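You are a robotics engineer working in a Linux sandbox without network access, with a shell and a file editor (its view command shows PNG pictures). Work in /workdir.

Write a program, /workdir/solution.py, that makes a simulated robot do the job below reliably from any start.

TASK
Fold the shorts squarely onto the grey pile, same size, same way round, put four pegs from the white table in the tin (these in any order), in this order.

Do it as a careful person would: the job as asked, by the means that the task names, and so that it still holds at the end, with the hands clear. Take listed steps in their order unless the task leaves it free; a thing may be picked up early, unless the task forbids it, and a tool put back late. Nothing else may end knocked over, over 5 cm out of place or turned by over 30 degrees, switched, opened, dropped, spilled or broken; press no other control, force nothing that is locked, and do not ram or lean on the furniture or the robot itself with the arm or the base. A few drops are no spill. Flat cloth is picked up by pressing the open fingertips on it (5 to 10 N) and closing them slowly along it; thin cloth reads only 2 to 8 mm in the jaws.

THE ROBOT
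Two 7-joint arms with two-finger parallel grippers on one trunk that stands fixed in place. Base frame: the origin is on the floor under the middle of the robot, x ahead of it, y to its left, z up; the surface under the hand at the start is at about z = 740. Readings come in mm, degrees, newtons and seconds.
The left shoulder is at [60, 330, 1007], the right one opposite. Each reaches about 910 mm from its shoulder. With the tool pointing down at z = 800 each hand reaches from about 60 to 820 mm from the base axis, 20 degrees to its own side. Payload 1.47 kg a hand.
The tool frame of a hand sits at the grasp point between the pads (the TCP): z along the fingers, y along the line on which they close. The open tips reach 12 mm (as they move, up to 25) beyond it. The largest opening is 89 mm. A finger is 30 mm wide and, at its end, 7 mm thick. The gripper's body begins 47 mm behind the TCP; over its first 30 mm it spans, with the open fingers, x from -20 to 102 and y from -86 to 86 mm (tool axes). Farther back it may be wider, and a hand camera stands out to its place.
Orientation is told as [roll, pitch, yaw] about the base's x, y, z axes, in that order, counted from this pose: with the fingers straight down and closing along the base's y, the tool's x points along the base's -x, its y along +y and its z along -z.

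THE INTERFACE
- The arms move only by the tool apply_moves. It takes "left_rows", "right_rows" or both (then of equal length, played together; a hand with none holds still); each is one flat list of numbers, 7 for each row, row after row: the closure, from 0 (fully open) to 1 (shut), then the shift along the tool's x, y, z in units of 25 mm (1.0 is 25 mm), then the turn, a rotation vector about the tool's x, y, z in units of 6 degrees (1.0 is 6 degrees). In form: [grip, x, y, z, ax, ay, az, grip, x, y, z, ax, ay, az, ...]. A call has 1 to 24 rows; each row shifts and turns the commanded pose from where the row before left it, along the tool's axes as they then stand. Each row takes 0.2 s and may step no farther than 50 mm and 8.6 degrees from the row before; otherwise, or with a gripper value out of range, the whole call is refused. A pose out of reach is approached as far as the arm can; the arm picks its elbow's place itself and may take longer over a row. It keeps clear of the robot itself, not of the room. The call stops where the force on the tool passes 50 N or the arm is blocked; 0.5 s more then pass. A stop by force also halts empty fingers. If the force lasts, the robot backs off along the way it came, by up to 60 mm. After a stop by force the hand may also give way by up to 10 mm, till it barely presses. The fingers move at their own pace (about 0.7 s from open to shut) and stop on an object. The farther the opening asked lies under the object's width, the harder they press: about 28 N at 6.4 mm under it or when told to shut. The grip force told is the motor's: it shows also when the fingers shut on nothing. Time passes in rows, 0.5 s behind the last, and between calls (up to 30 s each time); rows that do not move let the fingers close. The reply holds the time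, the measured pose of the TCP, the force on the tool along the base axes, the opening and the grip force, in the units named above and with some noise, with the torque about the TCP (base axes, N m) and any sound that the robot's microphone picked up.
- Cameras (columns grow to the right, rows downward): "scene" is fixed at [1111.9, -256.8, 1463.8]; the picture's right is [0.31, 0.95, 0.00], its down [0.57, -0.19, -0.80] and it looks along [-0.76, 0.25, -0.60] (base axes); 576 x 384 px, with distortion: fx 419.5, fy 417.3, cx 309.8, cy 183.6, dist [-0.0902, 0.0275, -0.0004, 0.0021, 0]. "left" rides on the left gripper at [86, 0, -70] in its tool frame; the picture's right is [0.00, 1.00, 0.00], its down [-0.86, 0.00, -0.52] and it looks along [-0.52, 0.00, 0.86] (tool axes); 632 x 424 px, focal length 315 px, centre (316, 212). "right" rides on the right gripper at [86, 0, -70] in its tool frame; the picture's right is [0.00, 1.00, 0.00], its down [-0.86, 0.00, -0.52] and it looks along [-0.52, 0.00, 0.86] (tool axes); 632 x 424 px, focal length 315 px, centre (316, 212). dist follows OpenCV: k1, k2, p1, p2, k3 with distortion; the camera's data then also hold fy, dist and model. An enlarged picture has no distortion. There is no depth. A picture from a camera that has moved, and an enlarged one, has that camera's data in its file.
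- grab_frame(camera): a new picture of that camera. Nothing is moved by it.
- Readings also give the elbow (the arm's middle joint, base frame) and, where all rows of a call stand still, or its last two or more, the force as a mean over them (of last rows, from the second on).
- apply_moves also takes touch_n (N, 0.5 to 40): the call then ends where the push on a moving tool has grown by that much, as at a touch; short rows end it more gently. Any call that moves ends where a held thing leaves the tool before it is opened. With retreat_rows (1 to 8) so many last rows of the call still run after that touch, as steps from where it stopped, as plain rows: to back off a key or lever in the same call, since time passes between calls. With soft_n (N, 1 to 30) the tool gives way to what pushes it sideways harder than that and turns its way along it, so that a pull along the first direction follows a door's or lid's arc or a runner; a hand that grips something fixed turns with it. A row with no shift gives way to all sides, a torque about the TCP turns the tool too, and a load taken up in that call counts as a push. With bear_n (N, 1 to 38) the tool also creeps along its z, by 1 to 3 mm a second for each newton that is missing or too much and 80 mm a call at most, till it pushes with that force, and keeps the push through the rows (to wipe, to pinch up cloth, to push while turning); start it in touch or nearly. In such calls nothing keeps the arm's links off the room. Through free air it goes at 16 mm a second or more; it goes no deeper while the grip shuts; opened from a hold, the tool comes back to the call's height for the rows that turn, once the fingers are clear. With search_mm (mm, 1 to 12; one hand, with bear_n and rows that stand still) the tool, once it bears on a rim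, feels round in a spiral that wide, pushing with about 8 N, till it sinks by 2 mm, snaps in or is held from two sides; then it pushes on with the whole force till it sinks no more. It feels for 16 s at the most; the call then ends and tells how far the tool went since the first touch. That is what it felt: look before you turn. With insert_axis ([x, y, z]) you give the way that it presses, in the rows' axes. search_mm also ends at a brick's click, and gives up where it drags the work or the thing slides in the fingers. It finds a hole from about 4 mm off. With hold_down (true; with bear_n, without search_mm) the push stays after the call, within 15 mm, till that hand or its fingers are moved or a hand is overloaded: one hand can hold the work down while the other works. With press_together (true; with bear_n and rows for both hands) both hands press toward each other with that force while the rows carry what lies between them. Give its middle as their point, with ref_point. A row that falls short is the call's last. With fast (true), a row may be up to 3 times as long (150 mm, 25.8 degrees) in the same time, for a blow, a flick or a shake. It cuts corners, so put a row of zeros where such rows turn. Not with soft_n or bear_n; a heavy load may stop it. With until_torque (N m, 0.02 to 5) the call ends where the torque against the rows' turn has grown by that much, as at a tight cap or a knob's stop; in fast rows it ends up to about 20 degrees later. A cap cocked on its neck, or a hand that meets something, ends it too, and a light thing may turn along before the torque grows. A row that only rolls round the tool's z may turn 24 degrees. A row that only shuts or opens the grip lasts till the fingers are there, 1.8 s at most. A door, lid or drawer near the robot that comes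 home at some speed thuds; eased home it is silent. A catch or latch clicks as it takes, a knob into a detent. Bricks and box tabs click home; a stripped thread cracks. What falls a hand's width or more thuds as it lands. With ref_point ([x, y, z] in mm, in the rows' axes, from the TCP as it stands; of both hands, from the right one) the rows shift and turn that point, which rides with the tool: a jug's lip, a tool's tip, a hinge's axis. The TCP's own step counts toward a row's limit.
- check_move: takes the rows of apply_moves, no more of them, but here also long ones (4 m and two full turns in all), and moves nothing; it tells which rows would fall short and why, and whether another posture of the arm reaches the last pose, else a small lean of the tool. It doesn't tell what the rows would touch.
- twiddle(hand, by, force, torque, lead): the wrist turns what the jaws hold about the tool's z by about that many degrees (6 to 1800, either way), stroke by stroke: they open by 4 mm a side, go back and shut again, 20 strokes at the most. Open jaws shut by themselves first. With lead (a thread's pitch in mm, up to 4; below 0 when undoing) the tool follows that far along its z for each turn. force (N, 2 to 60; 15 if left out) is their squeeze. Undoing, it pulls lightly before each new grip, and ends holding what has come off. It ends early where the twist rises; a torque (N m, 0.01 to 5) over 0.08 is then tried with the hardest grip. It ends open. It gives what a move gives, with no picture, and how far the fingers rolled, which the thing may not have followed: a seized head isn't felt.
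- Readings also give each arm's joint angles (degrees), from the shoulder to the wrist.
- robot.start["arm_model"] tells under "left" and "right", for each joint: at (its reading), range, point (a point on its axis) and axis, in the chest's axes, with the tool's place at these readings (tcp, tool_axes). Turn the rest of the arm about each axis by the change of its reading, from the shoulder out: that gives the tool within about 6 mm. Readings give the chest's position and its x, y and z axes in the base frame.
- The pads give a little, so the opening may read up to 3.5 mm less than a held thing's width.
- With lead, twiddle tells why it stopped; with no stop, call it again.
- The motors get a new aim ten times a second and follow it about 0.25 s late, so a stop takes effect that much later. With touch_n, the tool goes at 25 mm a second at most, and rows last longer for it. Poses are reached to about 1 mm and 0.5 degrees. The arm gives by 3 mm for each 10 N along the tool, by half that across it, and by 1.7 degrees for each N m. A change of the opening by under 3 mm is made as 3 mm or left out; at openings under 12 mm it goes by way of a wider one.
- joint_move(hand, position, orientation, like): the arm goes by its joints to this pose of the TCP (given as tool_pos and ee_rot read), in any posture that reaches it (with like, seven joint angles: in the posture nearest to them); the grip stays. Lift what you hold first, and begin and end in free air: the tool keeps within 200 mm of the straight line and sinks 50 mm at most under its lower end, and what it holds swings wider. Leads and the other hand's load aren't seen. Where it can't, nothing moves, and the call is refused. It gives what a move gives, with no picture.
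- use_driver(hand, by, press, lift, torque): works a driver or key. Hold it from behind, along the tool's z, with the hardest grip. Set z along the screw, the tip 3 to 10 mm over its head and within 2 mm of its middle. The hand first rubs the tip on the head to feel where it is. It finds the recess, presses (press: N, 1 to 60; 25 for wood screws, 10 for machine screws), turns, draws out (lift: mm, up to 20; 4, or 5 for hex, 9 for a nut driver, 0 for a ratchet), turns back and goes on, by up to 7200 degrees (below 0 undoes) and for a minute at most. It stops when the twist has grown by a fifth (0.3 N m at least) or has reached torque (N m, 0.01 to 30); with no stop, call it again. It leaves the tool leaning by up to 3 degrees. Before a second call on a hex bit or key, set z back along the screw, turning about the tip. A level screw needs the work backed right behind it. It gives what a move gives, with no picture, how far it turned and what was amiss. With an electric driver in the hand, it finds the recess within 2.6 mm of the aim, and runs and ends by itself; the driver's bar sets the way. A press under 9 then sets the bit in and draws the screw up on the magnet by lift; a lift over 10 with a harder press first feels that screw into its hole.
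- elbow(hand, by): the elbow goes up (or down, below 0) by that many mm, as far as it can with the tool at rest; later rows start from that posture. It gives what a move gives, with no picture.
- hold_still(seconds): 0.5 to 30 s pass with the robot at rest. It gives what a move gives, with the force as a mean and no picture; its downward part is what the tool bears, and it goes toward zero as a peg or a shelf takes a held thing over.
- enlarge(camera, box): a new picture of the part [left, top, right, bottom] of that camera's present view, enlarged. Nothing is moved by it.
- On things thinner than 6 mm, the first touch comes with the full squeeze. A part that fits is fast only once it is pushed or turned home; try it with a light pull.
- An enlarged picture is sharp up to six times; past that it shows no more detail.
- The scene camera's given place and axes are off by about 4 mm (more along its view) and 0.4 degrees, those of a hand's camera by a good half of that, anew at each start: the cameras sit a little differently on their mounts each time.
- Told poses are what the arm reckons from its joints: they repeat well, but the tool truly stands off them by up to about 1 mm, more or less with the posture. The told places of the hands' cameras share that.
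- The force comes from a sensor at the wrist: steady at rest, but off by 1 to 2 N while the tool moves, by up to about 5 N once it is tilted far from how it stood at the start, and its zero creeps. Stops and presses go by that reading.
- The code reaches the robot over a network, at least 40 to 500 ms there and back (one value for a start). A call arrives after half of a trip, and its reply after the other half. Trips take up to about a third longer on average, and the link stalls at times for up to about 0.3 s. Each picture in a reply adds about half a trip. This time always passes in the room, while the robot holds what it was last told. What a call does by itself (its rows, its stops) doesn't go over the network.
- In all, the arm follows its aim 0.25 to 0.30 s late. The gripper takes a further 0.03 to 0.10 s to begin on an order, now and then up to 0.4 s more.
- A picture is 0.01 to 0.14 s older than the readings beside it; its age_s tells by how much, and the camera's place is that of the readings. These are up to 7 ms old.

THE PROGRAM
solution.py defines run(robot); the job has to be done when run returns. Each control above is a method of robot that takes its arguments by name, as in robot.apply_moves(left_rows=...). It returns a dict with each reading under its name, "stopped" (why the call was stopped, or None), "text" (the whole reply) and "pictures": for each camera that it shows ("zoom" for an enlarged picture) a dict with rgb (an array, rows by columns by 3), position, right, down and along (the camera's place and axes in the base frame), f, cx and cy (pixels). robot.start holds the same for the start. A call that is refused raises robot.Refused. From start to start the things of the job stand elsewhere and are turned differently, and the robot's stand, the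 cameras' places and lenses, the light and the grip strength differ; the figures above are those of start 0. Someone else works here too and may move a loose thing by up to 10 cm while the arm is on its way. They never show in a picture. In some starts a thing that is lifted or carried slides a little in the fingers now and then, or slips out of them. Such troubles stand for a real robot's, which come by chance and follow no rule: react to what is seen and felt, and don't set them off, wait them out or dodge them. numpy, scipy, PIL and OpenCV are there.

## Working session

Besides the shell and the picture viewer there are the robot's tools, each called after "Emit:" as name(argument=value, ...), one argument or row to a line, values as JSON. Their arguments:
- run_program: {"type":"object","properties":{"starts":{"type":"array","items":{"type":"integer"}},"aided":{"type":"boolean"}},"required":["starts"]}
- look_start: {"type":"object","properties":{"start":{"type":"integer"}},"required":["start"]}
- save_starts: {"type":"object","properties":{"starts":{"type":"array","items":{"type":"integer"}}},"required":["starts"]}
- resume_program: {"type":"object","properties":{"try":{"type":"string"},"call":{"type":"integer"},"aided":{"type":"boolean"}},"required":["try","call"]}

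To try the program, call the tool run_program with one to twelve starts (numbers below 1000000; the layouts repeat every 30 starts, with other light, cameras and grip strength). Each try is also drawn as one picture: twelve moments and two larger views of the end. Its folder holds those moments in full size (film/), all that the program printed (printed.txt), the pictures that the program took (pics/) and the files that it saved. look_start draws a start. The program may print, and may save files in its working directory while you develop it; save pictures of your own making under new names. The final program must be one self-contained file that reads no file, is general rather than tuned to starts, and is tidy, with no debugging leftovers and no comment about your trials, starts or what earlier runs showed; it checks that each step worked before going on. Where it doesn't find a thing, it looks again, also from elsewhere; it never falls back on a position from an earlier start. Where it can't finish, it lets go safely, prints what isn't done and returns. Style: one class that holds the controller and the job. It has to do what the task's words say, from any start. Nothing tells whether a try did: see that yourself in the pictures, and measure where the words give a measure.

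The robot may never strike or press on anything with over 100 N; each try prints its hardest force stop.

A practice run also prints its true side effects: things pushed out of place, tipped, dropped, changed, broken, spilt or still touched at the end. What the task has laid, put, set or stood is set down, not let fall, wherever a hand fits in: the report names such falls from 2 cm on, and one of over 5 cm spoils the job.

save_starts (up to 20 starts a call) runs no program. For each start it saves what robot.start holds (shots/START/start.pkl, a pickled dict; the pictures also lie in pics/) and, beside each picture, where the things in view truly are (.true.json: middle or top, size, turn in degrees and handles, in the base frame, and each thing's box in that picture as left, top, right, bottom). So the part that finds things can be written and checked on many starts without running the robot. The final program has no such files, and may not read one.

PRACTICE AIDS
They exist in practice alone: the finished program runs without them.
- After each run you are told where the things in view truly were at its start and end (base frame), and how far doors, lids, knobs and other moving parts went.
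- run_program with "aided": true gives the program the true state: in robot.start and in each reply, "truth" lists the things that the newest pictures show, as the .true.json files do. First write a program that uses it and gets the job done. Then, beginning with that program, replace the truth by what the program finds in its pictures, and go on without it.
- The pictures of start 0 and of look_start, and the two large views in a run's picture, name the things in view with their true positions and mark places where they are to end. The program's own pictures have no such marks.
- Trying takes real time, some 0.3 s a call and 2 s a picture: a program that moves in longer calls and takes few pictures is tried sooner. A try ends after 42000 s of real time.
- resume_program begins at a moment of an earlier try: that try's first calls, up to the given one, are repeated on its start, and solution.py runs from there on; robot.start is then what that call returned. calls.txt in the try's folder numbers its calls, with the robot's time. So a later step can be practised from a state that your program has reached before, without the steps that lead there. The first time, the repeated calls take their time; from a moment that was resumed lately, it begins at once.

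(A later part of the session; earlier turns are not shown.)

```bash
cd /workdir; sed -n 330,700p src/sol.py
```

```text
                if size[0] < size[1]:
                    size, yaw = size[::-1], yaw + 90
                left, top, width, depth = cv2.boundingRect(contour)
                whole = min(left, top) > 0 and left + width < mask.shape[1] and top + depth < mask.shape[0]
                boxes.append({'centre': np.array(centre), 'size': np.array(size), 'yaw': wrap(yaw, 180),
                              'outline': outline, 'whole': whole})
        return boxes

    def find_tin(self, view):
        tins = [box for box in self.solids(view, 'red', TIN_HEIGHT) if 100 < box['size'][1] <= box['size'][0] < 140]
        return min(tins, key=lambda box: box['size'][0] - box['size'][1], default=None)

    def find_pegs(self, view):
        pegs = [box for box in self.solids(view, 'yellow', PEG_HEIGHT) if 30 < box['size'][0] < 160]
        for peg in pegs:
            moments = cv2.moments(peg['outline'].astype(np.float32))
            peg['whole'] &= bool(58 < peg['size'][0] < 90 and peg['size'][1] > 13)
            peg['yaw'] = azimuth_of((moments['mu20'] - moments['mu02'], 2 * moments['mu11'])) / 2
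        return pegs

    def cloth_outline(self, views, z):
        """The largest blue patch, with what a finger or an arm in the view has cut off from it."""
        mask = np.maximum.reduce([self.top_view(view, view['blue'], z) for view in views])
        parts = outlines(cv2.morphologyEx(mask, cv2.MORPH_OPEN, np.ones((3, 3), np.uint8)), 8000)
        near = [part for part in parts if cdist(part[::5], parts[0][::5]).min() < 110]
        return np.vstack(near) if near else None

    def find_flat_shorts(self, views):
        """The spread shorts: a frame on the middle of the hem, x toward the waistband, and their outline."""
        outline = self.cloth_outline(views, TABLE + 5)
        if outline is None:
            return None
        yaw = 0.0
        for _ in range(3):
            hem = [outline[np.argmax(outline @ heading(yaw + side)[:2])] for side in (135, -135)]
            waist = [outline[np.argmax(outline @ heading(yaw + side)[:2])] for side in (30, -30)]
            centre = np.mean(hem, axis=0)
            axis = np.mean(waist, axis=0) - centre
            yaw = azimuth_of(axis)
        width, length = np.linalg.norm(hem[0] - hem[1]), np.linalg.norm(axis)
        return {'centre': centre, 'yaw': yaw, 'outline': outline, 'hem': hem, 'length': length,
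                'whole': 590 < width < 680 and 440 < length < 520 and 340 < np.linalg.norm(waist[0] - waist[1]) < 450}

    @staticmethod
    def edges(frame, x):
        """The least and the greatest y of an outline at this x, both in its own frame."""
        local = to_frame(frame['outline'], frame['centre'], frame['yaw'])
        across = local[np.argsort(np.abs(local[:, 0] - x))[:40], 1]
        return across.min(), across.max()

    def find_pile(self, view, centre, yaw, reach):
        """Fits the outline of folded shorts to the steps from grey to white, within reach of a guess."""
        points, normals = [], []
        for begin, end in zip(PILE_SHAPE, np.roll(PILE_SHAPE, -1, axis=0)):
            length = np.linalg.norm(end - begin)
            points += list(np.linspace(begin, end, int(length / 9) + 3)[1:-1])
            normals += [(end - begin)[::-1] * [-1, 1] / length] * (len(points) - len(normals))
        points, normals = np.array(points), np.array(normals)
        plain = cv2.erode(self.top_view(view, view['plain'], PILE_TOP - 4), np.ones((3, 3), np.uint8))
        level = np.where(plain, cv2.blur(self.warp(view, view['level'], PILE_TOP - 4), (3, 3)), np.nan)

        def level_at(places):
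            x, y = np.clip(np.rint(places - MAP_ORIGIN).astype(int), 0, np.array(MAP_SIZE) - 1).T
            return level[y, x]

        def fit(centres, angle, band):
            outside, inside = (level_at((points + side * normals) @ turn('z', -angle)[:2, :2] + centres[:, None])
                               for side in (band, -band))
            scores = np.nan_to_num(np.clip(outside - inside, -0.1, 0.3)).mean(axis=0) / 0.3
            return scores.max(), angle, centres[scores.argmax()]

        for span, pitch, swivel, band in ((reach, 10, 4, 9), (12, 3, 1, 5), (3, 1, 0.3, 3)):
            steps = np.arange(-span, span + 1, pitch)
            centres = np.asarray(centre[:2]) + np.array(list(itertools.product(steps, steps)))
            score, yaw, centre = max((fit(centres, yaw + k * swivel, band) for k in range(-4, 5)), key=lambda f: f[0])
        return {'centre': centre, 'yaw': yaw, 'size': PILE_SIZE} if score > 0.25 else None

    @staticmethod
    def look_pose(hand, point, azimuth, height=340.0):
        """A pose from which the hand's camera sees the table round the point, clear of the fingers."""
        return (*reachable(hand, at_height(point, TABLE + height) - 25 * heading(azimuth), aim(azimuth, 22)), OPEN)

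    def survey(self):
        """Finds the spread shorts and the tin from above."""
        views = [self.sort_pixels(picture, camera) for camera, picture in self.robot.start['pictures'].items()]
        for height in (340, 340, 400, 440):
            outline = self.cloth_outline(views, TABLE + 5)
            if outline is None:
                outline = self.cloth_outline([self.look('scene')], TABLE + 5)
            middle = np.array([500.0, 0.0]) if outline is None else (outline.min(axis=0) + outline.max(axis=0)) / 2
            poses = {'right': self.look_pose('right', middle + [0, -270], -90, height),
                     'left': self.look_pose('left', middle + [0, 270], 90, height)}
            for hand in [hand for hand in poses if not self.swing(hand, *poses[hand][:2])]:
                self.travel(hand, *poses[hand][:2])
            views = [self.look(hand) for hand in HANDS]
            self.shorts = self.find_flat_shorts(views)
            self.tin = self.find_tin(views[0]) or self.tin
            if self.shorts and self.shorts['whole']:
                return
        raise RuntimeError('the shorts were not found lying flat')

    def locate_tin(self, turned=0.0):
        """Brings the left hand over the tin, turned by so much against its sides, and measures it anew."""
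        guess = self.tin['centre'] if self.tin else place_in(self.shorts, 260, 380, 0)
        for height in (190, 260, 340, 400):
            azimuth = self.grip_azimuth('left', guess, wrap(self.tin['yaw'], 90) + turned if self.tin else 0)
            self.travel('left', *self.look_pose('left', guess, azimuth, height)[:2])
            tin = self.find_tin(self.look('left'))
            if tin and tin['whole']:
                self.tin = tin
                return
            rough = tin or self.find_tin(self.look('scene'))
            guess = rough['centre'] if rough else guess
        raise RuntimeError('the tin was not found')

    # ---------------------------------------------------------------- freeing the cloth from the tin

    def touches_tin(self):
        return bool(self.tin) and box_distance(self.tin, self.shorts['outline']).min() < 7

    def draw_tin_off(self, home):
        """Pins the cloth down, tips the tin toward it and draws it off, then stands it 30 mm beside its home."""
        self.locate_tin()
        outline, yaw = self.shorts['outline'], self.shorts['yaw']
        caught = outline[np.argmin(box_distance(self.tin, outline))]
        lengthwise = yaw + wrap(self.tin['yaw'] - yaw, 90)
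        along, outward, axes = heading(lengthwise), heading(lengthwise + 90), aim(lengthwise)
        pivot = at_height(self.tin['centre'], TABLE + 2) - (TIN_SIDE / 2 - 1) * outward
        pivot += np.clip((caught - self.tin['centre']) @ along[:2], -30, 30) * along
        wall = tip_pose(pivot + 20 * UP, axes)[0]
        pin = place_in(self.shorts, to_frame(caught, self.shorts['centre'], yaw)[0] + 14, 50, TABLE + 6)
        pinning = aim(yaw + 75, max(35, least_lean('right', pin, yaw + 75)))

        def tipped(angle, shift):
            tilt = Rotation.from_rotvec(angle * along, degrees=True).as_matrix()
            return {'left': (pivot + tilt @ (wall - pivot) + 34 * UP + shift, tilt @ axes)}

        self.travel('right', *tip_pose(pin + 70 * UP, pinning), elbow_out=30)
        self.go({'left': (wall + 32 * UP, axes, 24.0), 'right': (*tip_pose(pin + 20 * UP, pinning), 14.0)})
        if self.go({'left': (wall,), 'right': tip_pose(pin, pinning)}, step=6, touch_n=8):
            self.go({'left': (None, None, 0.0)})
        if self.holds('left'):
            for depth in (10, 3, 3):
                if self.force('right')[2] < 15:
                    self.go({'right': (self.tcp('right') - depth * UP,)}, step=3)
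            self.go(tipped(0, -4 * outward), carrying=True)
        for force in (18, 24, 30):
            if not (self.holds('left') and self.go(tipped(45, 5 * outward), carrying=True)):
                break
            if self.go(tipped(45, 65 * outward), step=10, carrying=True, touch_n=force):
                break
            self.go(tipped(45, 25 * outward), tipped(-10, 25 * outward), carrying=True)
        if self.holds('left'):
            aside = at_height(home - self.tin['centre'], 0) + 30 * outward
            self.go(tipped(0, aside), {'left': (wall + aside + 6 * UP,)}, carrying=True)
            self.go({'left': (wall + aside - 3 * UP,)}, step=3, carrying=True, touch_n=3)
            self.go({'left': (None, None, 24.0)})
        self.go({hand: (self.tcp(hand) + 90 * UP,) for hand in HANDS})

    def free_shorts(self):
        """A tin that stands on the edge of the cloth catches it and would be dragged along."""
        home = self.tin['centre'] if self.tin else None
        for _ in range(3):
            if not self.touches_tin():
                return
            self.draw_tin_off(home)
            self.survey()
        if self.touches_tin():
            raise RuntimeError('the shorts stay caught on the tin')

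    # ---------------------------------------------------------------- first fold: left half onto right half

    def corner_grip(self, opening):
        """The right hand's grip on the left corner of the hem that keeps its wrist clear of the left arm."""
        yaw = self.shorts['yaw']
        joints = [SHOULDER['left'] - 267 * UP, SHOULDER['left'], np.array(self.state['left_elbow'], float),
                  self.tcp('left') - WRIST_BEHIND * self.axes('left')[:, 2]]
        left_arm = np.vstack([np.linspace(a, b, 20) for a, b in zip(joints, joints[1:])])
        choices = []
        for angle in range(45, 96, 10):
            inset = [np.interp(angle, [45, 75], [6, 0]), np.interp(angle, [45, 75], [-6, -22]), 0]
            middle = at_height(self.shorts['hem'][0], TABLE + 3) + turn('z', yaw) @ inset
            middle -= (opening / 2 - 10) * heading(yaw + angle + 90)
            for lean in range(least_lean('right', middle, yaw + angle), 62, 4):
                tcp, axes = tip_pose(middle + 20 * UP, aim(yaw + angle, lean))
                room = np.linalg.norm(left_arm - (tcp - WRIST_BEHIND * axes[:, 2]), axis=1).min()
                choices.append((min(room, 190) - 0.3 * angle - 0.1 * lean - 2 * max(lean - 40, 0), angle, lean, middle))
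        return max(choices, key=lambda choice: choice[0])[1:]

    def side_grip(self, opening):
        """The left hand's grip on the left edge, a little short of the waistband."""
        x, angle = self.shorts['length'] - 85, -20
        middle = place_in(self.shorts, x, self.edges(self.shorts, x)[1], TABLE + 3)
        middle -= (opening / 2 - 10) * heading(self.shorts['yaw'] + angle + 90)
        return angle, least_lean('left', middle, self.shorts['yaw'] + angle), middle

    def take_edge(self):
        """Pinches up the left edge; returns each hand's place on the shorts, its turn against them and its lean.

        A short lift tries the grips: jaws that then hold a mere tip of cloth pinch again, deeper.
        """
        yaw, opening = self.shorts['yaw'], {'left': 43.0, 'right': 33.0}
        grips = {'left': self.side_grip(opening['left'])}
        angle, lean, middle = grips['left']
        self.travel('left', *tip_pose(middle + 85 * UP, aim(yaw + angle, lean)), elbow_out=45)
        grips['right'] = angle, lean, middle = self.corner_grip(opening['right'])
        self.travel('right', *tip_pose(middle + [30, -170, 70], aim(yaw + angle, max(lean, 25))), elbow_out=55)
        self.go({'right': (*tip_pose(middle + [15, -90, 40], aim(yaw + angle, max(lean, 25))), opening['right'])})
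        loose, trial = HANDS, 42 * UP + 12 * heading(yaw - 90)
        for attempt in range(4):
            places = {hand: (middle - 5 * attempt * heading(yaw + angle + 90), aim(yaw + angle, lean),
                             opening[hand] + 10 * attempt)
                      for hand, (angle, lean, middle) in grips.items() if hand in loose}
            self.pinch(places, 7 + attempt, 8, True)
            held = {hand: to_frame(self.tip(hand), self.shorts['centre'], yaw) for hand in HANDS}
            self.go({**{hand: (self.tcp(hand) + trial,) for hand in HANDS}, 'rows': 3})
            loose = [hand for hand in HANDS if not self.holds(hand, 1.7 - 0.2 * attempt)]
            if not loose:
                return {hand: (*held[hand], *grips[hand][:2]) for hand in HANDS}
            self.go({**{hand: (self.tcp(hand) - 0.9 * trial,) for hand in HANDS}, 'rows': 3},
                    {hand: (None, None, 24.0) for hand in loose})
        return None

    def fold_lengthwise(self):
        """Lays the left half on the right half and returns the middle of the result, or None if the cloth is lost.

        Where the left arm would be too short for the way down, the lifted shorts are first drawn toward it.
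        A thick pleat in the left hand shortens the flap, so that hand then stops sooner.
        """
        grips, yaw = self.take_edge(), self.shorts['yaw']
        if grips is None:
            return None
        short, last_height = {'left': 18, 'right': 6}, {'left': 21, 'right': 28}
        extra_height, lag = {'left': 5, 'right': 22}, {'left': 0, 'right': 25}
        ahead, aside = to_frame(SHOULDER['left'], place_in(self.shorts, grips['left'][0], -grips['left'][1], 0), yaw)
        draw = max(aside - math.sqrt(max(885 ** 2 - ahead ** 2, 0)), 0)

        def flap(hand, phase, pull, mirrored):
            """Up to the fold line at phase 1, then straight down to the other side at phase 2."""
            x, width, angle, lean = grips[hand]
            if phase <= 1:
                arc = phase * math.pi / 2
                y, z = width * math.cos(arc), width * (math.sin(arc) + 1 - math.cos(arc)) / 2
            else:
                y, z = (1 - phase) * (width - short[hand]), (2 - phase) * width + (phase - 1) * last_height[hand]
            z += np.interp(phase, [0.6, 0.9, 1.0, 1.25], [0, 1, 1, 0]) * extra_height[hand]
            y += np.interp(phase, [0.5, 1.0, 1.2, 1.7], [0, 1, 1, 0]) * lag[hand]
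            y += pull * (draw + 0.3 * width * (phase < 0.65))
            if hand == 'left':
                outward_lean, last_lean, last_angle = lean * (1 - phase / 2), 0, -10
            else:
                outward_lean = np.interp(phase, [0, 0.6, 1.1, 1.8], [lean, 45, 40, 0])
                last_lean, last_angle = np.interp(phase, [1.4, 1.95], [0, mirrored * lean]), -angle
                x += np.interp(phase, [0.5, 1.7], [0, 10])
            spin = np.interp(phase, [0.8, 1.9], [0, last_angle - angle])
            axes = turn('z', yaw + angle) @ turn('y', -outward_lean) @ aim(spin, last_lean)
            return reachable(hand, place_in(self.shorts, x, y, TABLE + 2 + z), axes, near=200, far=635)

        phases = [*np.linspace(0, 2, 27), 2]
        steps = [(phase, phase > 0.65) for phase in phases]
        if draw:
            steps[9:9] = [(phases[8], pull) for pull in np.linspace(0.1, 1, 10)]

        def path(mirrored=1):
            return [{hand: flap(hand, *step, mirrored) for hand in HANDS} for step in steps]

        lifted = self.go(*path()[3:-14], carrying=True)
        short['left'] += np.interp(self.gap('left'), [2.5, 3.2], [0, 21])
        if not (lifted and self.go(*path()[-14:], carrying=True)):
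            reached = np.argmin([np.linalg.norm(key['left'][0] - self.tcp('left')) for key in path()])
            if steps[reached][0] < 1.45:
                self.go(*path()[reached::-1])
                return None
            self.go(*path(mirrored=0)[reached:])
        away = {'left': heading(yaw - 90), 'right': heading(yaw - 135)}
        self.go({hand: (None, None, 24.0) for hand in HANDS},
                *[{hand: self.shifted(hand, far * away[hand] + rise * UP) for hand in HANDS}
                  for far, rise in ((12, 0), (32, 6), (32, 130))], step=20)
        return place_in(self.shorts, 240, draw - 150, 0)

    def fold_in_half(self):
        """Folds the shorts leg on leg, checks the result and returns the box round it."""
        for _ in range(3):
            self.survey()
            self.free_shorts()
            middle = self.fold_lengthwise()
            if middle is None:
                self.let_go()
                continue
            half = self.measure_for_pile(middle)
            if np.all(np.abs(half['size'] - HALF_SIZE) < 60):
                return self.measure_for_pile(middle) if self.nudge_pile(half) else half
        raise RuntimeError('the shorts could not be folded leg on leg')

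    # ---------------------------------------------------------------- second fold: across, onto the pile

    def measure_for_pile(self, middle):
        """Finds the half-folded shorts and the pile to their right; returns the shorts' box."""
        spots = {'left': middle, 'right': place_in(self.shorts, 270, -470, 0)}
        for height in (340, 380, 420):
            for hand in ('right', 'left'):
                self.travel(hand, *self.look_pose(hand, spots[hand], -90, height)[:2], elbow_out=20)
            self.go({hand: (None, None, OPEN) for hand in HANDS})
            views = [self.look(hand) for hand in HANDS]
            outline = self.cloth_outline(views, TABLE + 10)
            self.pile = self.find_pile(views[1], spots['right'], self.shorts['yaw'], 130) or self.pile
            if outline is not None and self.pile:
                return box_around(outline, (self.shorts['yaw'] + square_yaw(outline, self.shorts['yaw'])) / 2)
            rough = self.find_pile(self.look('scene'), spots['right'], self.shorts['yaw'], 300)
            spots['right'] = rough['centre'] if rough else spots['right'] + [40, -30, 0]
        raise RuntimeError('the grey pile was not found')

    def pile_distance(self):
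        """From the left shoulder to the corner of the pile where that hand will end."""
        return np.linalg.norm(place_in(self.pile, *self.pile['size'] * [-0.5, 0.5], PILE_TOP) - SHOULDER['left'])

    def nudge_pile(self, half):
        """Pushes a pile that lies at the very end of the left arm's reach up to 32 mm toward that arm."""
        way = min(self.pile_distance() - 880, box_distance(self.pile, half['outline']).min() - 10, 32)
        if way < 10:
            return False

        def pushed(by, rise=0.0):
            point = place_in(self.pile, -12, by - 169, TABLE - 4 + rise)
            return {'right': (*reachable('right', point, aim(self.pile['yaw'] - 95)), OPEN)}

        self.go(pushed(-15, 100), pushed(-15, 40))
        if self.go(pushed(-15), step=5, touch_n=5):
            self.go(pushed(way), step=5, touch_n=15)
        back = 15 * heading(self.pile['yaw'] - 90)
        self.go(*[{'right': self.shifted('right', back + rise * UP)} for rise in (0, 110)])
        return True

    def take_crease(self, half, drop, opening):
        """Pinches all layers with both hands, this far from the waistband; returns the left grip's place across."""
        x = half['size'][0] / 2 - drop
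        straight = np.median([self.edges(half, x + further)[1] for further in (30, 60, 90, 120)])
        right = self.edges(half, x)[0] + 34
        inset = np.interp(self.pile_distance(), [860, 900], [25, 2])
        across = {'left': max(straight - inset, right + 200), 'right': right}
        azimuth = half['yaw'] - 90
        spots = {hand: place_in(half, x, across[hand], TABLE + 6) for hand in HANDS}
        grips = {hand: (spot, aim(azimuth, least_lean(hand, spot, azimuth)), opening) for hand, spot in spots.items()}
        for attempt in range(3):
            self.pinch(grips, 9 + 2 * attempt, 10, False)
            if all(self.holds(hand, 6.5) for hand in HANDS):
                return across['left']
            self.go({hand: (None, None, opening) for hand in HANDS})
        raise RuntimeError('the half-folded shorts could not be pinched up')

    def follow_pile(self):
        """Notes if the pile has moved; from its right, where the camera now is, its side makes it seem nearer."""
        seen = self.find_pile(self.look('right'), self.pile['centre'], self.pile['yaw'], 110)
        if seen:
            seen['centre'] = place_in(seen, -2, 6, 0)[:2]
            if np.linalg.norm(seen['centre'] - self.pile['centre']) > 9 or abs(seen['yaw'] - self.pile['yaw']) > 2.5:
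                self.pile = seen

    def fold_onto_pile(self, half):
        """Lifts the shorts by their crease, so that both ends hang down, and lays them on the pile waistband up."""
        opening = 78.0
        drop, pleat = self.pile['size'][0] - 9, opening / 2 - 5
        hang = drop - pleat
        across = self.take_crease(half, drop, opening)
        tips = {hand: self.tip(hand) for hand in HANDS}
        span = np.linalg.norm(tips['left'] - tips['right']) + 4
        clear = 40 * heading(half['yaw'] + 90)
        lifts = [{hand: reachable(hand, tips[hand] + clear + rise * UP, aim(half['yaw'] - 90)) for hand in HANDS}
                 for rise in (25, hang + 75)]
        if not self.go(*lifts, step=30, carrying=True):
            raise RuntimeError('the shorts slipped from the fingers')
```

```bash
cd /workdir; sed -n 700,960p src/sol.py
```

```text
            raise RuntimeError('the shorts slipped from the fingers')

        def laying(left_to_lay, rise, shift, least_slant=0.0):
            """Both hands while so much cloth still hangs; the crease slants where the left arm is short."""
            frame = turn('z', self.pile['yaw'])
            x = pleat + 5 - self.pile['size'][0] / 2 + left_to_lay + shift
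            foot = place_in(self.pile, x, across - 8, PILE_TOP + 1)
            for slant in np.arange(least_slant, np.interp(left_to_lay, [0, 90], [1, 36])):
                sine, cosine = math.sin(math.radians(slant)), math.cos(math.radians(slant))
                line = frame @ [-sine, cosine, 0]
                left = foot + left_to_lay * (sine * line + cosine * UP) + rise * UP
                if np.linalg.norm((left - SHOULDER['left'])[:2]) < 860:
                    break
            left -= (left - SHOULDER['left']) * max(1 - FULL_REACH / np.linalg.norm(left - SHOULDER['left']), 0)
            axes = aim(self.pile['yaw'] + slant - 90, slant)
            return {'left': reachable('left', left, axes, far=635),
                    'right': reachable('right', left + span * (sine * UP - cosine * line), axes, far=625)}, slant

        self.go({**laying(hang, 35, -110)[0], 'rows': 12}, carrying=True)
        self.follow_pile()
        lead = 0.6 * laying(hang, 30, 0)[1] - 10      # cloth hanging from a slanted crease touches down short
        over, slant = laying(hang, 30, lead)
        keys = [laying(rest, np.interp(rest, [0, 40, hang], [22, 5, 0]), lead * rest / hang,
                       slant * (rest / hang) ** 1.5)[0] for rest in np.linspace(hang, 0, 15)]
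        if not (self.go({**over, 'rows': 6}, {'rows': 4}, carrying=True) and self.go(*keys, carrying=True)):
            raise RuntimeError('laying the shorts on the pile was interrupted')
        self.release_crease()

    def release_crease(self):
        """Lets go, drawing the fingers out backward, and pats down what the pinch has left standing."""
        back, axes = -heading(self.pile['yaw']), aim(self.pile['yaw'] - 90)
        tips = {hand: self.tip(hand) for hand in HANDS}

        def above(far, height):
            return {hand: (*reachable(hand, at_height(tip + far * back, PILE_TOP + height), axes, 190, 640), 10.0)
                    for hand, tip in tips.items()}

        self.go({**{hand: (self.tcp(hand) + 8 * back, None, 32.0) for hand in HANDS}, 'rows': 2},
                *[{hand: self.shifted(hand, far * back + rise * UP) for hand in HANDS}
                  for far, rise in ((12, 16), (30, 40), (30, 80))], step=10)
        for far, height in ((10, 16), (25, 10)):
            self.go(above(far, 70), above(far, height + 15), step=25)
            self.go(above(far, height), step=5, touch_n=8)
            self.go(above(far, 70), step=15)

    def misfit(self):
        """How far the shorts reach past the pile's near, right, far and left edge; infinite if they aren't seen."""
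        for height in (350, 420):
            self.go({'left': (*reachable('left', place_in(self.shorts, 150, 100, TABLE + 220), aim(-45)), OPEN),
                     'right': self.look_pose('right', self.pile['centre'], -90, height)})
            outline = self.cloth_outline([self.look('right')], PILE_TOP + 10)
            if outline is not None:
                local = to_frame(outline, self.pile['centre'], self.pile['yaw'])
                return np.concatenate([-local.min(axis=0), local.max(axis=0)]) - np.tile(self.pile['size'] / 2, 2)
        return np.full(4, np.inf)

    def check_fold(self):
        worst = np.abs(self.misfit()).max()
        if worst > 70:
            raise RuntimeError('the shorts did not come to lie on the pile')
        if worst > 25:
            print(f'Not done neatly: an edge of the shorts lies {worst:.0f} mm from that of the pile.')

    # ---------------------------------------------------------------- pegs

    def loose_pegs(self, view):
        self.tin = self.find_tin(view) or self.tin
        return [peg for peg in self.find_pegs(view) if not self.tin or box_distance(self.tin, peg['centre']) > 0]

    def park(self, hand):
        side = 1 if hand == 'left' else -1
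        if side * self.tcp(hand)[1] < 400 or self.tcp(hand)[2] < TABLE + 200:
            self.travel(hand, *reachable(hand, [400, side * 520, TABLE + 290], aim(side * 30, 15)))

    def grip_azimuth(self, hand, point, yaw):
        """Of the two ways along this yaw, the one that points away from the shoulder."""
        bearing = azimuth_of(point[:2] - SHOULDER[hand][:2])
        return bearing + wrap(yaw - bearing, 180)

    def peg_grip(self, hand, peg, azimuth=None):
        """The least awkward grip on a peg, and how awkward it is: leaning sideways, a finger tends to ride over it."""
        if azimuth is None:
            azimuth = self.grip_azimuth(hand, peg['centre'], peg['yaw'])
        tilt = sum(14 * side for side in (1, -1)
                   if box_distance(self.pile, peg['centre'] + side * 60 * heading(azimuth + 90)[:2]) < 15)
        misses = sum(who == hand and np.linalg.norm(where - peg['centre']) < 40 for who, where in self.misses)
        choices = []
        for lean in (0, 15, 30):
            tcp, axes = reachable(hand, at_height(peg['centre'], TABLE + 6), aim(azimuth, lean) @ turn('x', tilt), 185)
            room = np.linalg.norm((tcp - WRIST_BEHIND * axes[:, 2] - SHOULDER[OTHER[hand]])[:2])
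            awkward = np.degrees(np.arcsin(np.abs(axes[2, :2]))) @ [0.4, 1] + max(215 - room, 0) / 2 + 15 * misses
            choices.append((awkward + max(stretch(hand, tcp, axes) - 630, 0), tcp, axes))
        return min(choices, key=lambda choice: choice[0])

    def hover(self, hand, pose, opening):
        """Goes to a pose; close to its own shoulder the arm gets there only with the elbow turned out."""
        if np.linalg.norm(pose[0] - self.tcp(hand)) > 130 or (pose[1] * self.axes(hand)).sum() < 2:
            self.swing(hand, *pose, elbow_out=np.interp(stretch(hand, *pose), [150, 230, 300], [80, 50, 0]))
        self.go({hand: (*pose, opening)})

    def close_in(self, hand, peg):
        """Hovers close above a peg, following it if it has been moved, and returns where it is now."""
        found = True
        for looks_left in (3, 2, 1, 0):
            axes = self.peg_grip(hand, peg)[2] @ turn('y', 0 if found else 12)
            above = at_height(peg['centre'], TABLE + (130 if found else 300))
            self.hover(hand, reachable(hand, above, axes, near=200), 60.0)
            nearest = min(self.loose_pegs(self.look(hand)), default=None,
                          key=lambda other: np.linalg.norm(other['centre'] - peg['centre']))
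            if found and nearest and np.linalg.norm(nearest['centre'] - peg['centre']) < 40:
                if nearest['whole'] or not looks_left:
                    return nearest
            found, peg = nearest is not None, nearest or peg
        return None

    def grip_peg(self, hand, peg):
        """Grips a peg across its middle and lifts it."""
        facing = azimuth_of(self.axes(hand)[:, 1]) + 90
        _, tcp, axes = self.peg_grip(hand, peg, facing + wrap(peg['yaw'] - facing, 180))
        back, slope = -axes[:, 2], np.abs(axes[2, :2]).sum()
        if not self.go({hand: (tcp + 70 * back, axes, 36.0)}, {hand: (tcp + 22 * back,)}):
            self.go({hand: self.shifted(hand, 80 * UP)})
            return
        self.go({hand: (tcp + 20 * slope * back,)}, step=5, touch_n=6)
        if np.linalg.norm(self.tcp(hand) - tcp) < 7 + 20 * slope:
            self.go({hand: (tcp + 10 * slope * back, None, 0.0), 'rows': 3})
        if self.gap(hand) > 30:
            self.go({hand: (None, None, 42.0)})
        self.go({hand: (tcp + 50 * back,)}, {hand: (tcp + 50 * back + 80 * UP,)}, carrying=True)

    def lay_flat(self, hand, peg):
        """A peg that looks much too short stands on its end: a light push at its top lays it down."""
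        inward = azimuth_of(place_in(self.shorts, 240, 0, 0)[:2] - peg['centre'])
        push = heading(inward + wrap(peg['yaw'] - inward, 180))
        tcp, axes = reachable(hand, at_height(peg['centre'], TABLE + 56) - 55 * push, self.axes(hand), near=185)
        self.go({hand: (tcp + 70 * UP, axes, 12.0)})
        if self.go({hand: (tcp,)}, step=5, touch_n=5):
            self.go({hand: (tcp + 85 * push,)}, step=5, touch_n=5)
        self.go({hand: self.shifted(hand, 75 * UP)})

    def pick_peg(self, hand, peg):
        """Tries for a peg once more if it was moved or missed, and notes where a hand has failed."""
        for _ in range(2):
            seen = self.close_in(hand, peg)
            if seen and seen['size'][0] < 55:
                self.lay_flat(hand, seen)
                seen = self.close_in(hand, seen)
            if seen is None:
                break
            self.grip_peg(hand, seen)
            if self.holds(hand, 8):
                return True
            peg = seen
        self.misses.append((hand, peg['centre']))
        return False

    def set_down(self, hand, spot, yaw, clearance):
        """Lowers the held peg onto the spot until it touches, and lets go; False if it never got there."""
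        tcp, axes = reachable(hand, spot + 6 * UP, aim(self.grip_azimuth(hand, spot, yaw)), near=185)
        if not self.go({hand: (tcp + (clearance + 45) * UP, axes)}, {hand: (tcp + clearance * UP,)}, carrying=True):
            return False
        for depth, step in ((6, 5), (-6, 2)):
            if not self.go({hand: (tcp + depth * UP,)}, step=step, carrying=True, touch_n=4):
                break
        landed = self.tcp(hand)[2] - tcp[2] < PEG_HEIGHT + 4
        if landed:
            self.go({hand: (None, None, self.gap(hand) + 12)})
        self.go({hand: (at_height(self.tcp(hand), tcp[2] + 120),)})
        return landed

    def lay_aside(self, hand):
        """Lays the held peg on a free spot in the middle of the table, and looks for it if it is lost on the way."""
        across = -0.6 * self.shorts['centre'][1]
        others = [thing['centre'] for thing in self.pegs + [self.tin] if thing]
        spots = [place_in(self.shorts, x, across + y, TABLE) for y in (0, 70) for x in (110, 210, 310)]
        spot = max(spots, key=lambda s: min([95] + [np.linalg.norm(s[:2] - other) for other in others]))
        self.travel(hand, *reachable(hand, spot + 110 * UP, aim(self.grip_azimuth(hand, spot, 0))))
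        if self.holds(hand, 8) and self.set_down(hand, spot, 0, 14):
            self.pegs.append({'centre': spot[:2], 'yaw': 0.0})
        else:
            self.let_go()
            self.scan(hand, [(160, across - 60)])

    def put_in_tin(self):
        """Lays the held peg in the tin: two side by side on its floor, the next two across them."""
        layer, side = divmod(self.in_tin % PEG_COUNT, 2)
        for offset in (19, 12):
            self.locate_tin(90 * layer)
            if not self.holds('left', 8):
                return
            yaw = wrap(self.tin['yaw'], 90) + 90 * layer
            spot = at_height(self.tin['centre'], TABLE + TIN_FLOOR + layer * PEG_HEIGHT)
            spot += (1 - 2 * side) * offset * heading(yaw + 90)
            if self.set_down('left', spot, yaw, TABLE + TIN_HEIGHT + 6 - spot[2]):
                self.in_tin += 1
                return

    def scan(self, hand, spots):
        """Notes the pegs that the hand sees lying loose round some spots on the table."""
        for x, y in spots:
            spot = place_in(self.shorts, x, y, 0)
            azimuth = azimuth_of(spot - SHOULDER[hand]) + (45 if hand == 'left' else 0)
            self.travel(hand, *self.look_pose(hand, spot, azimuth, 330)[:2])
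            self.go({hand: (None, None, OPEN)})
            self.pegs += [peg for peg in self.loose_pegs(self.look(hand))
                          if all(np.linalg.norm(peg['centre'] - other['centre']) > 30 for other in self.pegs)]

    def hand_for(self, peg):
        return 'right' if self.peg_grip('right', peg)[0] + 4 < self.peg_grip('left', peg)[0] else 'left'

    def gather_pegs(self):
        """The left hand fills the tin; the right hand first passes over the pegs that suit it better."""
        for attempt in range(5):
            self.pegs = []
            self.scan('left', [(220, 300), (480, 150)][:2 if attempt else 1])
            self.park('left')
            self.scan('right', [(120, -420), (150, -130), (480, -330)][:3 if attempt else 1])
            for peg in [peg for peg in self.pegs if self.hand_for(peg) == 'right']:
                if self.pick_peg('right', peg):
                    self.pegs = [other for other in self.pegs if other is not peg]
                    self.lay_aside('right')
            self.park('right')
            for peg in [peg for peg in self.pegs if self.hand_for(peg) == 'left']:
                if self.pick_peg('left', peg):
                    self.put_in_tin()
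                if self.holds('left', 8):
                    self.lay_aside('left')
            self.locate_tin()
            if self.in_tin >= PEG_COUNT and not self.loose_pegs(self.look('left')):
                return
        raise RuntimeError(f'only {self.in_tin} of {PEG_COUNT} pegs were put in the tin')

    # ---------------------------------------------------------------- the job

    def let_go(self):
        """Lowers whatever a hand still holds until it touches, opens, and lifts both hands clear."""
        holding = list(filter(self.holds, HANDS))
        if holding:
            self.go({hand: self.shifted(hand, (TABLE + 10 - self.tip(hand)[2]) * UP) for hand in holding},
                    step=6, touch_n=5)
            self.go({hand: (None, None, 34.0) for hand in holding})
        self.go({hand: self.shifted(hand, max(TABLE + 150 - self.tip(hand)[2], 0) * UP) for hand in HANDS})

    def run(self):
        left_to_do = ['fold the shorts onto the pile', 'put the pegs in the tin']
        try:
            self.fold_onto_pile(self.fold_in_half())
            self.check_fold()
            left_to_do.pop(0)
            self.gather_pegs()
        except (RuntimeError, self.robot.Refused) as trouble:
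            print(f'Not done: {" and ".join(left_to_do)}; {trouble}.')
            self.let_go()


def run(robot):
    Job(robot).run()
```

```bash
cd /workdir; ls runs | tail -40; cat tmp/s.py; cat tmp/u.py; tail -30 tmp/ends.py
```

```text
055_start589193
055_start612343
055_start707453
055_start754134
055_start856282
055_start927452
056_start589193
057_start589193
058_start589193
059_start589193
060_start589193
061_start589193
062_start589193
063_start589193
065_start14183
065_start162194
065_start164595
065_start383929
065_start417982
065_start524199
065_start671722
065_start672900
065_start731440
065_start872689
065_start906293
065_start911950
066_start162194
067_start162194
068_start524199
069_start162194
070_start162194
071_start162194
072_start162194
073_start524199
074_start162194
075_start162194
076_start162194
077_start162194
078_start162194
079_start162194
import sys,glob,json,cv2,numpy as np
sys.path.insert(0,'/workdir/src'); sys.path.insert(0,'/workdir/tmp')
from sol import *
from ends import E
class R: start={'left_finger_gap':89,'right_finger_gap':89}
j=Job(R); half=np.array([139,158.5])
def load(f):
    p=json.load(open(f[:-3]+'json')); p['rgb']=cv2.imread(f)[...,::-1].copy(); return p
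rows=[]
for d in sorted(sum((glob.glob(f'runs/{a}_*') for a in sys.argv[1:]),[])):
    st=int(d.split('start')[1])
    if st not in E: continue
    (x,y,a),pts=E[st]; c,yaw=np.array([x,y],float),a+90
    fs=sorted(glob.glob(d+'/pics/*.png'))[3:]; cams=''.join(f.split('_')[-1][0] for f in fs); k=cams.index('lrrr')
    v=j.sort_pixels(load(fs[k+3]),'right'); o=to_frame(j.cloth_outline([v],PILE_TOP+10),c,yaw)
    S=j.find_flat_shorts([j.sort_pixels(load(fs[k-2]),'left'),j.sort_pixels(load(fs[k-1]),'right')])
    vs=[j.sort_pixels(load(fs[k]),'left'),j.sort_pixels(load(fs[k+1]),'right')]
    oh=j.cloth_outline(vs,TABLE+10); sy=S['yaw'] if S and S['whole'] else 0.0
    H=box_around(oh,(sy+square_yaw(oh,sy))/2)
    P=j.find_pile(vs[1],c,yaw,60)
    pe=to_frame(P['centre'],c,yaw); py=P['yaw']-yaw
    def ly(x0,x1): m=(o[:,0]>x0)&(o[:,0]<x1); return o[m,1].max()-158.5
    def fx(y0,y1): m=(o[:,1]>y0)&(o[:,1]<y1); return o[m,0].max()-139,-o[m,0].min()-139
    hl=lambda x:j.edges(H,H['size'][0]/2-x)[1]-H['size'][1]/2
    dist=np.linalg.norm(place_in({'centre':c,'yaw':yaw},-136,155,PILE_TOP)-SHOULDER['left'])
    r=[dist,ly(70,200),ly(-125,-90),-o[:,1].min()-158.5,fx(110,140)[0],fx(0,30)[0],fx(100,130)[1],fx(-100,-70)[1],*H['size'],H['yaw']-sy,hl(20),hl(240),*pe,py,yaw-H['yaw']]
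    rows.append((d[5:8],st,r))
print('run start   L   dist  Lw  Lc   R  Fl  Fr  Nl  Nr | hx   hy  hyaw hLw hLc | pex pey pyaw dyaw')
for n,st,r in sorted(rows,key=lambda t:t[2][0]): print(n,str(st).ljust(7),'%2d'%(st%30),' '.join('%4.0f'%x if i not in(10,15,16) else '%4.1f'%x for i,x in enumerate(r)))
A=np.array([r for _,_,r in rows]); print('median        ',' '.join('%4.0f'%x for x in np.median(A,0))); print('std           ',' '.join('%4.0f'%x for x in A.std(0)))
import pickle; pickle.dump(rows,open('tmp/s.pkl','wb'))
# measures unaided tries: tmp/ends.py holds the true end poses copied from the report
import sys,glob,json,cv2,numpy as np
sys.path.insert(0,'/workdir/src'); sys.path.insert(0,'/workdir/tmp')
from sol import *
from ends import E
class R: start={'left_finger_gap':89,'right_finger_gap':89}
j=Job(R); tiles=[]; tiles1=[]; half=np.array([139,158.5])
def load(f):
    p=json.load(open(f[:-3]+'json')); p['rgb']=cv2.imread(f)[...,::-1].copy(); return p
def crop(p,v,c,yaw,z,w,h):
    im=j.warp(v,p['rgb'],z); Rm=turn('z',yaw)[:2,:2]
    A=Rm@np.array([[0,-1],[-1,0.]]); b=c-MAP_ORIGIN-A@[w/2,h/2]
    return cv2.warpAffine(im,np.c_[A,b],(w,h),flags=cv2.INTER_LINEAR|cv2.WARP_INVERSE_MAP)[...,::-1].copy()
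for d in sorted(sum((glob.glob(f'runs/{a}_*') for a in sys.argv[1:]),[])):
    st=int(d.split('start')[1])
    if st not in E: continue
    (x,y,a),pts=E[st]; c,yaw=np.array([x,y],float),a+90
    fs=sorted(glob.glob(d+'/pics/*.png'))[3:]; cams=''.join(f.split('_')[-1][0] for f in fs); k=cams.index('lrrr')
    p=load(fs[k+3]); v=j.sort_pixels(p,'right'); o=to_frame(j.cloth_outline([v],PILE_TOP+10),c,yaw)
    f=lambda p:(np.concatenate([-p.min(0),p.max(0)])-np.tile(half,2)).round().astype(int)
    P=to_frame(np.array(pts),c,yaw)
    print(str(st).ljust(7),'L%-2d'%(st%30),'outline n,r,f,l',f(o),'size',(np.ptp(o,axis=0)-2*half).round(),'true corners r,f,l',f(P)[1:],P.round().astype(int).tolist())
    t=crop(p,v,c,yaw,PILE_TOP+10,390,360); cv2.rectangle(t,(195-158,180-139),(195+158,180+139),(0,255,255),1); cv2.putText(t,f'{st} L{st%30}',(4,16),0,0.55,(0,0,255),2); tiles.append(t)
    p=load(fs[k]); v=j.sort_pixels(p,'left'); o=j.cloth_outline([v],TABLE+10)
    t=cv2.resize(crop(p,v,(o.min(0)+o.max(0))/2,0,TABLE+12,420,540),(280,360)); tiles1.append(t)
rows=[np.hstack([a,b]) for a,b in zip(tiles1,tiles)]
while len(rows)%3: rows.append(rows[0]*0)
cv2.imwrite('tmp/a.png',np.vstack([np.hstack(rows[i:i+3]) for i in range(0,len(rows),3)]))
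828061:((576,-398,-87),[(620,-526),(662,-550),(719,-449),(712,-427),(713,-250)]),
5301:((588,-355,-87),[(616,-487),(676,-509),(731,-387),(714,-380),(711,-194)]),
867122:((530,-384,-96),[(533,-532),(589,-553),(671,-434),(651,-443),(670,-252)]),
962689:((594,-449,-86),[(629,-596),(682,-604),(740,-504),(740,-471),(728,-304)]),
723655:((623,-601,-88),[(661,-738),(710,-723),(771,-602),(754,-592),(730,-412)]),
200176:((645,-452,-90),[(690,-578),(730,-590),(779,-489),(770,-478),(765,-293)]),
594084:((482,-285,-96),[(467,-407),(532,-456),(621,-339),(608,-326),(623,-144)]),
}
E.update({747925:((622,-571,-87),[(666,-718),(709,-710),(769,-611),(763,-590),(754,-413)]),
777055:((622,-569,-87),[(697,-704),(723,-699),(749,-589),(747,-577),(723,-394)])})
E.update({856282:((618,-296,-87),[(643,-437),(706,-447),(760,-327),(751,-349),(741,-154)]),
513848:((529,-407,-90),[(546,-553),(603,-568),(651,-461),(663,-440),(669,-278)]),
361541:((678,-402,-89),[(722,-538),(766,-540),(806,-456),(808,-430),(798,-257)]),
412547:((574,-502,-89),[(620,-629),(649,-659),(713,-541),(706,-518),(704,-343)]),
754134:((484,-282,-98),[(493,-445),(532,-456),(615,-356),(611,-331),(638,-158)]),
612343:((529,-502,-91),[(560,-631),(600,-668),(665,-542),(669,-516),(658,-343)]),
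707453:((537,-493,-88),[(577,-637),(616,-651),(679,-527),(673,-495),(656,-329)]),
240458:((529,-407,-90),[(566,-554),(607,-550),(660,-467),(667,-420),(662,-268)])})
E.update({731440:((595,-396,-86),[(632,-549),(684,-536),(729,-428),(731,-414),(704,-232)]),
524199:((479,-458,-89),[(445,-575),(540,-606),(606,-452),(607,-491),(584,-296)]),
417982:((618,-296,-87),[(629,-424),(706,-443),(766,-319),(752,-301),(733,-126)]),
672900:((631,-443,-88),[(685,-568),(718,-588),(766,-464),(766,-440),(735,-271)]),
164595:((533,-350,-91),[(558,-481),(592,-511),(675,-382),(639,-418),(664,-225)]),
911950:((595,-396,-86),[(660,-550),(689,-524),(735,-406),(719,-445),(711,-250)]),
671722:((618,-296,-87),[(656,-415),(701,-449),(760,-329),(756,-316),(736,-133)]),
906293:((537,-493,-88),[(588,-617),(620,-635),(675,-522),(674,-500),(649,-327)]),
162194:((477,-402,-88),[(448,-405),(495,-574),(568,-478),(578,-425),(585,-281)]),
872689:((594,-449,-86),[(635,-591),(681,-602),(737,-489),(741,-452),(720,-290)]),
383929:((594,-449,-86),[(631,-589),(668,-616),(744,-484),(737,-456),(722,-286)]),
14183:((537,-493,-88),[(573,-639),(611,-657),(681,-525),(675,-494),(654,-327)])})
```

```bash
cd /workdir; diff src/sol.py src/t1.py; cat tmp/f5.py; cat tmp/h.py
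```

```text
600c600
<             if steps[reached][0] < 1.45:
---
>             if steps[reached][0] < (1.45 if self.holds('right') else V.get('limit', 0.85)):
609a610,626
>     def stroke_leg(self, half):
>         """Sweeps a leg that lies in pleats toward its outer edge, so high that flat cloth is not caught."""
>         x = V.get('x', 80) - half['size'][0] / 2
>         right, left = self.edges(half, x)
> 
>         def over(y, height):
>             point = place_in(half, x, y, TABLE + height)
>             return {'left': (*reachable('left', point, aim(half['yaw'] - 90), far=635), V.get('opening', 30.0))}
> 
>         way = np.linspace(left - V.get('begin', 15), right + V.get('end', 12), 6)
>         self.go(over(way[0], 110), over(way[0], 50))
>         self.go(*[over(y, V.get('h', 14)) for y in way], step=15)
>         self.go(over(way[-1], 60), over(way[-1] + 60, 160))
> 
>     def hang_out(self, half):
>         self.stroke_leg(half)
> 
619a637,639
>             for _ in range(V.get('strokes', 0)):
>                 self.stroke_leg(half)
>                 half = self.measure_for_pile(middle); self.rep('stroked', ('left',))
# resume build: from the end of the first pinch of any try. usage: f5.py RUNDIR "dict(...)" [source]
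import sys,glob,json,cv2,numpy as np
sys.path.insert(0,'/workdir/src')
from sol import *
class R: start={'left_finger_gap':24,'right_finger_gap':14}
j=Job(R)
def load(f):
    p=json.load(open(f[:-3]+'json')); p['rgb']=cv2.imread(f)[...,::-1].copy(); return p
fs=sorted(glob.glob(sys.argv[1]+'/pics/*.png'))[3:]; cams=''.join(f.split('_')[-1][0] for f in fs); k=cams.index('lrrr')
S=j.find_flat_shorts([j.sort_pixels(load(fs[k-2]),'left'),j.sort_pixels(load(fs[k-1]),'right')])
dev='''
class Dev(Job):
    skip=True; paths=0
    def rep(self,tag,cams=('scene',)):
        S=None
        for c in cams:
            l=self.robot.grab_frame(camera=c); S=[t for t in l['truth'] if t['name']=='blue shorts'] or S
        if S: print(tag,'top',S[0]['top_z'],to_frame(S[0]['own_corners'],self.shorts['centre'],self.shorts['yaw']).round().astype(int).tolist(),to_frame(S[0]['neck'],self.shorts['centre'],self.shorts['yaw']).round().tolist(),[(self.gap(h),self.state[h+'_grip_force']) for h in HANDS])
    def corner_grip(self,o):
        if not self.skip: return Job.corner_grip(self,o)
        ax=self.axes('right'); angle=round((wrap(azimuth_of(ax[:,1])+90-self.shorts['yaw'])-45)/10)*10+45
        inset=[np.interp(angle,[45,75],[6,0]),np.interp(angle,[45,75],[-6,-22]),0]
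        middle=at_height(self.shorts['hem'][0],TABLE+3)+turn('z',self.shorts['yaw'])@inset-(o/2-10)*heading(self.shorts['yaw']+angle+90)
        return angle,round(math.degrees(math.acos(-ax[2,2]))),middle
    def travel(self,*a,**k): return True if self.skip else Job.travel(self,*a,**k)
    def go(self,*keys,**k):
        if self.skip: return True
        if len(keys)==14 and 'drop' in V and not self.paths:
            self.paths=1; n=V['drop']; h=V.get('hand','right')
            Job.go(self,*keys[:n],{**keys[n],h:(*keys[n][h],14.0)},*keys[n+1:n+3]); Job.go(self,{h:(None,None,0.0)}); self.rep('dropped'); return False
        r=Job.go(self,*keys,**k)
        if V.get('say') and any('left' in x and 'right' in x for x in keys): print(len(keys),r,[(self.gap(h),self.state[h+'_grip_force']) for h in HANDS])
        return r
    def pinch(self,*a):
        if self.skip: self.skip=False; return
        Job.pinch(self,*a)
    def survey(self):
        if not self.skip: Job.survey(self)
    def run(self):
        self.opening={h:0.0 for h in HANDS}
        self.shorts={'centre':np.array(%r),'yaw':%r,'hem':np.array(%r),'length':%r,'outline':np.array(%r)}
        if V.get('back'):
            self.fold_lengthwise(); self.let_go()
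            middle=place_in(self.shorts,240,0,0)[:2]
            for hand,side in (('right',-1),('left',1)): self.swing(hand,*self.look_pose(hand,middle+[0,side*200],side*90)[:2])
            self.go({h:(None,None,OPEN) for h in HANDS}); self.rep('back',('left','right')); return
        half=self.fold_in_half(); print(half['size']); self.rep('half')
        if V.get('full',1): self.fold_onto_pile(half); print(self.misfit().round())
V=%s
'''%(S['centre'].tolist(),S['yaw'],np.array(S['hem']).tolist(),float(S['length']),S['outline'].tolist(),sys.argv[2])
open('/workdir/solution.py','w').write(open(sys.argv[3] if len(sys.argv)>3 else 'src/sol.py').read()+dev+'\nVAR={}\n'+open('/workdir/src/wrap.py').read())
s=''.join(l.split()[3][0] for l in open(sys.argv[1]+'/calls.txt')); print('resume at',s.rindex('ggjjaaaaa',0,s.index('ajjagg'))+9)
# resume build: repair of the first fold. usage: h.py RUNDIR "dict(...)" [source]
import sys,glob,json,cv2,numpy as np
sys.path.insert(0,'/workdir/src')
from sol import *
V=sys.argv[2]; srcf=sys.argv[3] if len(sys.argv)>3 else '/workdir/src/sol.py'
class R: start={'left_finger_gap':89,'right_finger_gap':89}
j=Job(R)
def load(f):
    p=json.load(open(f[:-3]+'json')); p['rgb']=cv2.imread(f)[...,::-1].copy(); return p
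fs=sorted(glob.glob(sys.argv[1]+'/pics/*.png'))[3:]; cams=''.join(f.split('_')[-1][0] for f in fs); k=cams.index('lrrr') if 'lrrr' in cams else None
if len(sys.argv)>4: k=int(sys.argv[4])
S=j.find_flat_shorts([j.sort_pixels(load(fs[k-2]),'left'),j.sort_pixels(load(fs[k-1]),'right')])
dev='''
class Dev(Job):
    def rep(self,tag,cams=('scene',)):
        S=None
        for c in cams:
            l=self.robot.grab_frame(camera=c); S=[t for t in l['truth'] if t['name']=='blue shorts'] or S
        if S: print(tag,'top',S[0]['top_z'],to_frame(S[0]['own_corners'],self.shorts['centre'],self.shorts['yaw']).round().astype(int).tolist(),to_frame(S[0]['neck'],self.shorts['centre'],self.shorts['yaw']).round().tolist(),[self.gap(h) for h in HANDS])
    def run(self):
        self.opening={h:24.0 for h in HANDS}
        self.shorts={'centre':np.array(%r),'yaw':%r}
        middle=place_in(self.shorts,240,V.get('draw',0)-150,0); half=self.measure_for_pile(middle); self.rep('before',('left',))
        self.hang_out(half); half=self.measure_for_pile(middle); self.rep('after',('left',)); print(half['size'],half['yaw'])
        if V.get('full'):
            self.fold_onto_pile(half); print(self.misfit().round())
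V=%s
'''%(S['centre'].tolist(),S['yaw'],V)
open('/workdir/solution.py','w').write(open(srcf).read()+dev+'\nVAR={}\n'+open('/workdir/src/wrap.py').read())
s=''.join(l.split()[3][0] for l in open(sys.argv[1]+'/calls.txt')); print('resume at',s.index('ajjagg')+4)
```

```bash
cd /workdir; python tmp/s.py 049 050 051 052 053 054 055 065 2>&1 | tail -70; ls runs | cut -d_ -f1 | uniq -c | tail -40
```

```text
Traceback (most recent call last):
  File "/workdir/tmp/s.py", line 14, in <module>
    fs=sorted(glob.glob(d+'/pics/*.png'))[3:]; cams=''.join(f.split('_')[-1][0] for f in fs); k=cams.index('lrrr')
                                                                                                ~~~~~~~~~~^^^^^^^^
ValueError: substring not found
      1 039
      1 040
      1 041
      1 042
      1 043
      1 044
      1 045
      1 046
      1 047
      1 048
      1 049
     10 050
      1 051
      1 052
      1 053
      2 054
     10 055
      1 056
      1 057
      1 058
      1 059
      1 060
      1 061
      1 062
      1 063
     12 065
      1 066
      1 067
      1 068
      1 069
      1 070
      1 071
      1 072
      1 073
      1 074
      1 075
      1 076
      1 077
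      1 078
      1 079
```

```bash
cd /workdir; python tmp/u.py 065
```

```text
14183   L23 outline n,r,f,l [ 6  5 -5  9] size [ 1. 14.] true corners r,f,l [8 4 3] [[31, -147], [68, -166], [143, -37], [138, -6], [123, 162]]
162194  L14 outline n,r,f,l [ 36   9 -20  10] size [16. 20.] true corners r,f,l [ 14 -27 -41] [[-29, -2], [12, -173], [88, -79], [100, -27], [112, 117]]
164595  L15 outline n,r,f,l [  2   0  -2 -13] size [  0. -13.] true corners r,f,l [  1   4 -31] [[27, -131], [62, -160], [143, -30], [107, -66], [129, 127]]
383929  L19 outline n,r,f,l [-8  5 10  4] size [1. 9.] true corners r,f,l [13  8 -5] [[27, -142], [62, -172], [147, -45], [142, -17], [139, 154]]
417982  L22 outline n,r,f,l [ 3 -8  4 12] size [7. 4.] true corners r,f,l [-7  8  5] [[4, -128], [80, -151], [147, -31], [134, -12], [124, 164]]
524199  L9  outline n,r,f,l [ 16 -10 -11  11] size [5. 1.] true corners r,f,l [ -9 -12   2] [[-36, -116], [58, -149], [127, 4], [127, -35], [108, 160]]
671722  L22 outline n,r,f,l [5 1 2 0] size [7. 0.] true corners r,f,l [-1  1 -2] [[32, -121], [75, -157], [140, -40], [137, -27], [126, 157]]
672900  L0  outline n,r,f,l [-6 -9  0 17] size [-6.  8.] true corners r,f,l [-11  -4  10] [[50, -127], [82, -148], [134, -26], [135, -2], [110, 168]]
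731440  L10 outline n,r,f,l [ 7 -7 -2  2] size [ 6. -5.] true corners r,f,l [-3 -5 -3] [[26, -155], [79, -146], [131, -41], [134, -27], [120, 156]]
872689  L19 outline n,r,f,l [-3 -2  9  6] size [6. 4.] true corners r,f,l [ 0  7 -9] [[31, -145], [76, -159], [140, -50], [146, -13], [137, 150]]
906293  L23 outline n,r,f,l [-5 -6  4  7] size [-1.  2.] true corners r,f,l [-14  -2   3] [[47, -126], [78, -145], [137, -34], [137, -12], [118, 162]]
911950  L10 outline n,r,f,l [ 0  0 -2 -3] size [-2. -3.] true corners r,f,l [  0   0 -21] [[54, -158], [85, -134], [139, -20], [120, -58], [126, 138]]
```

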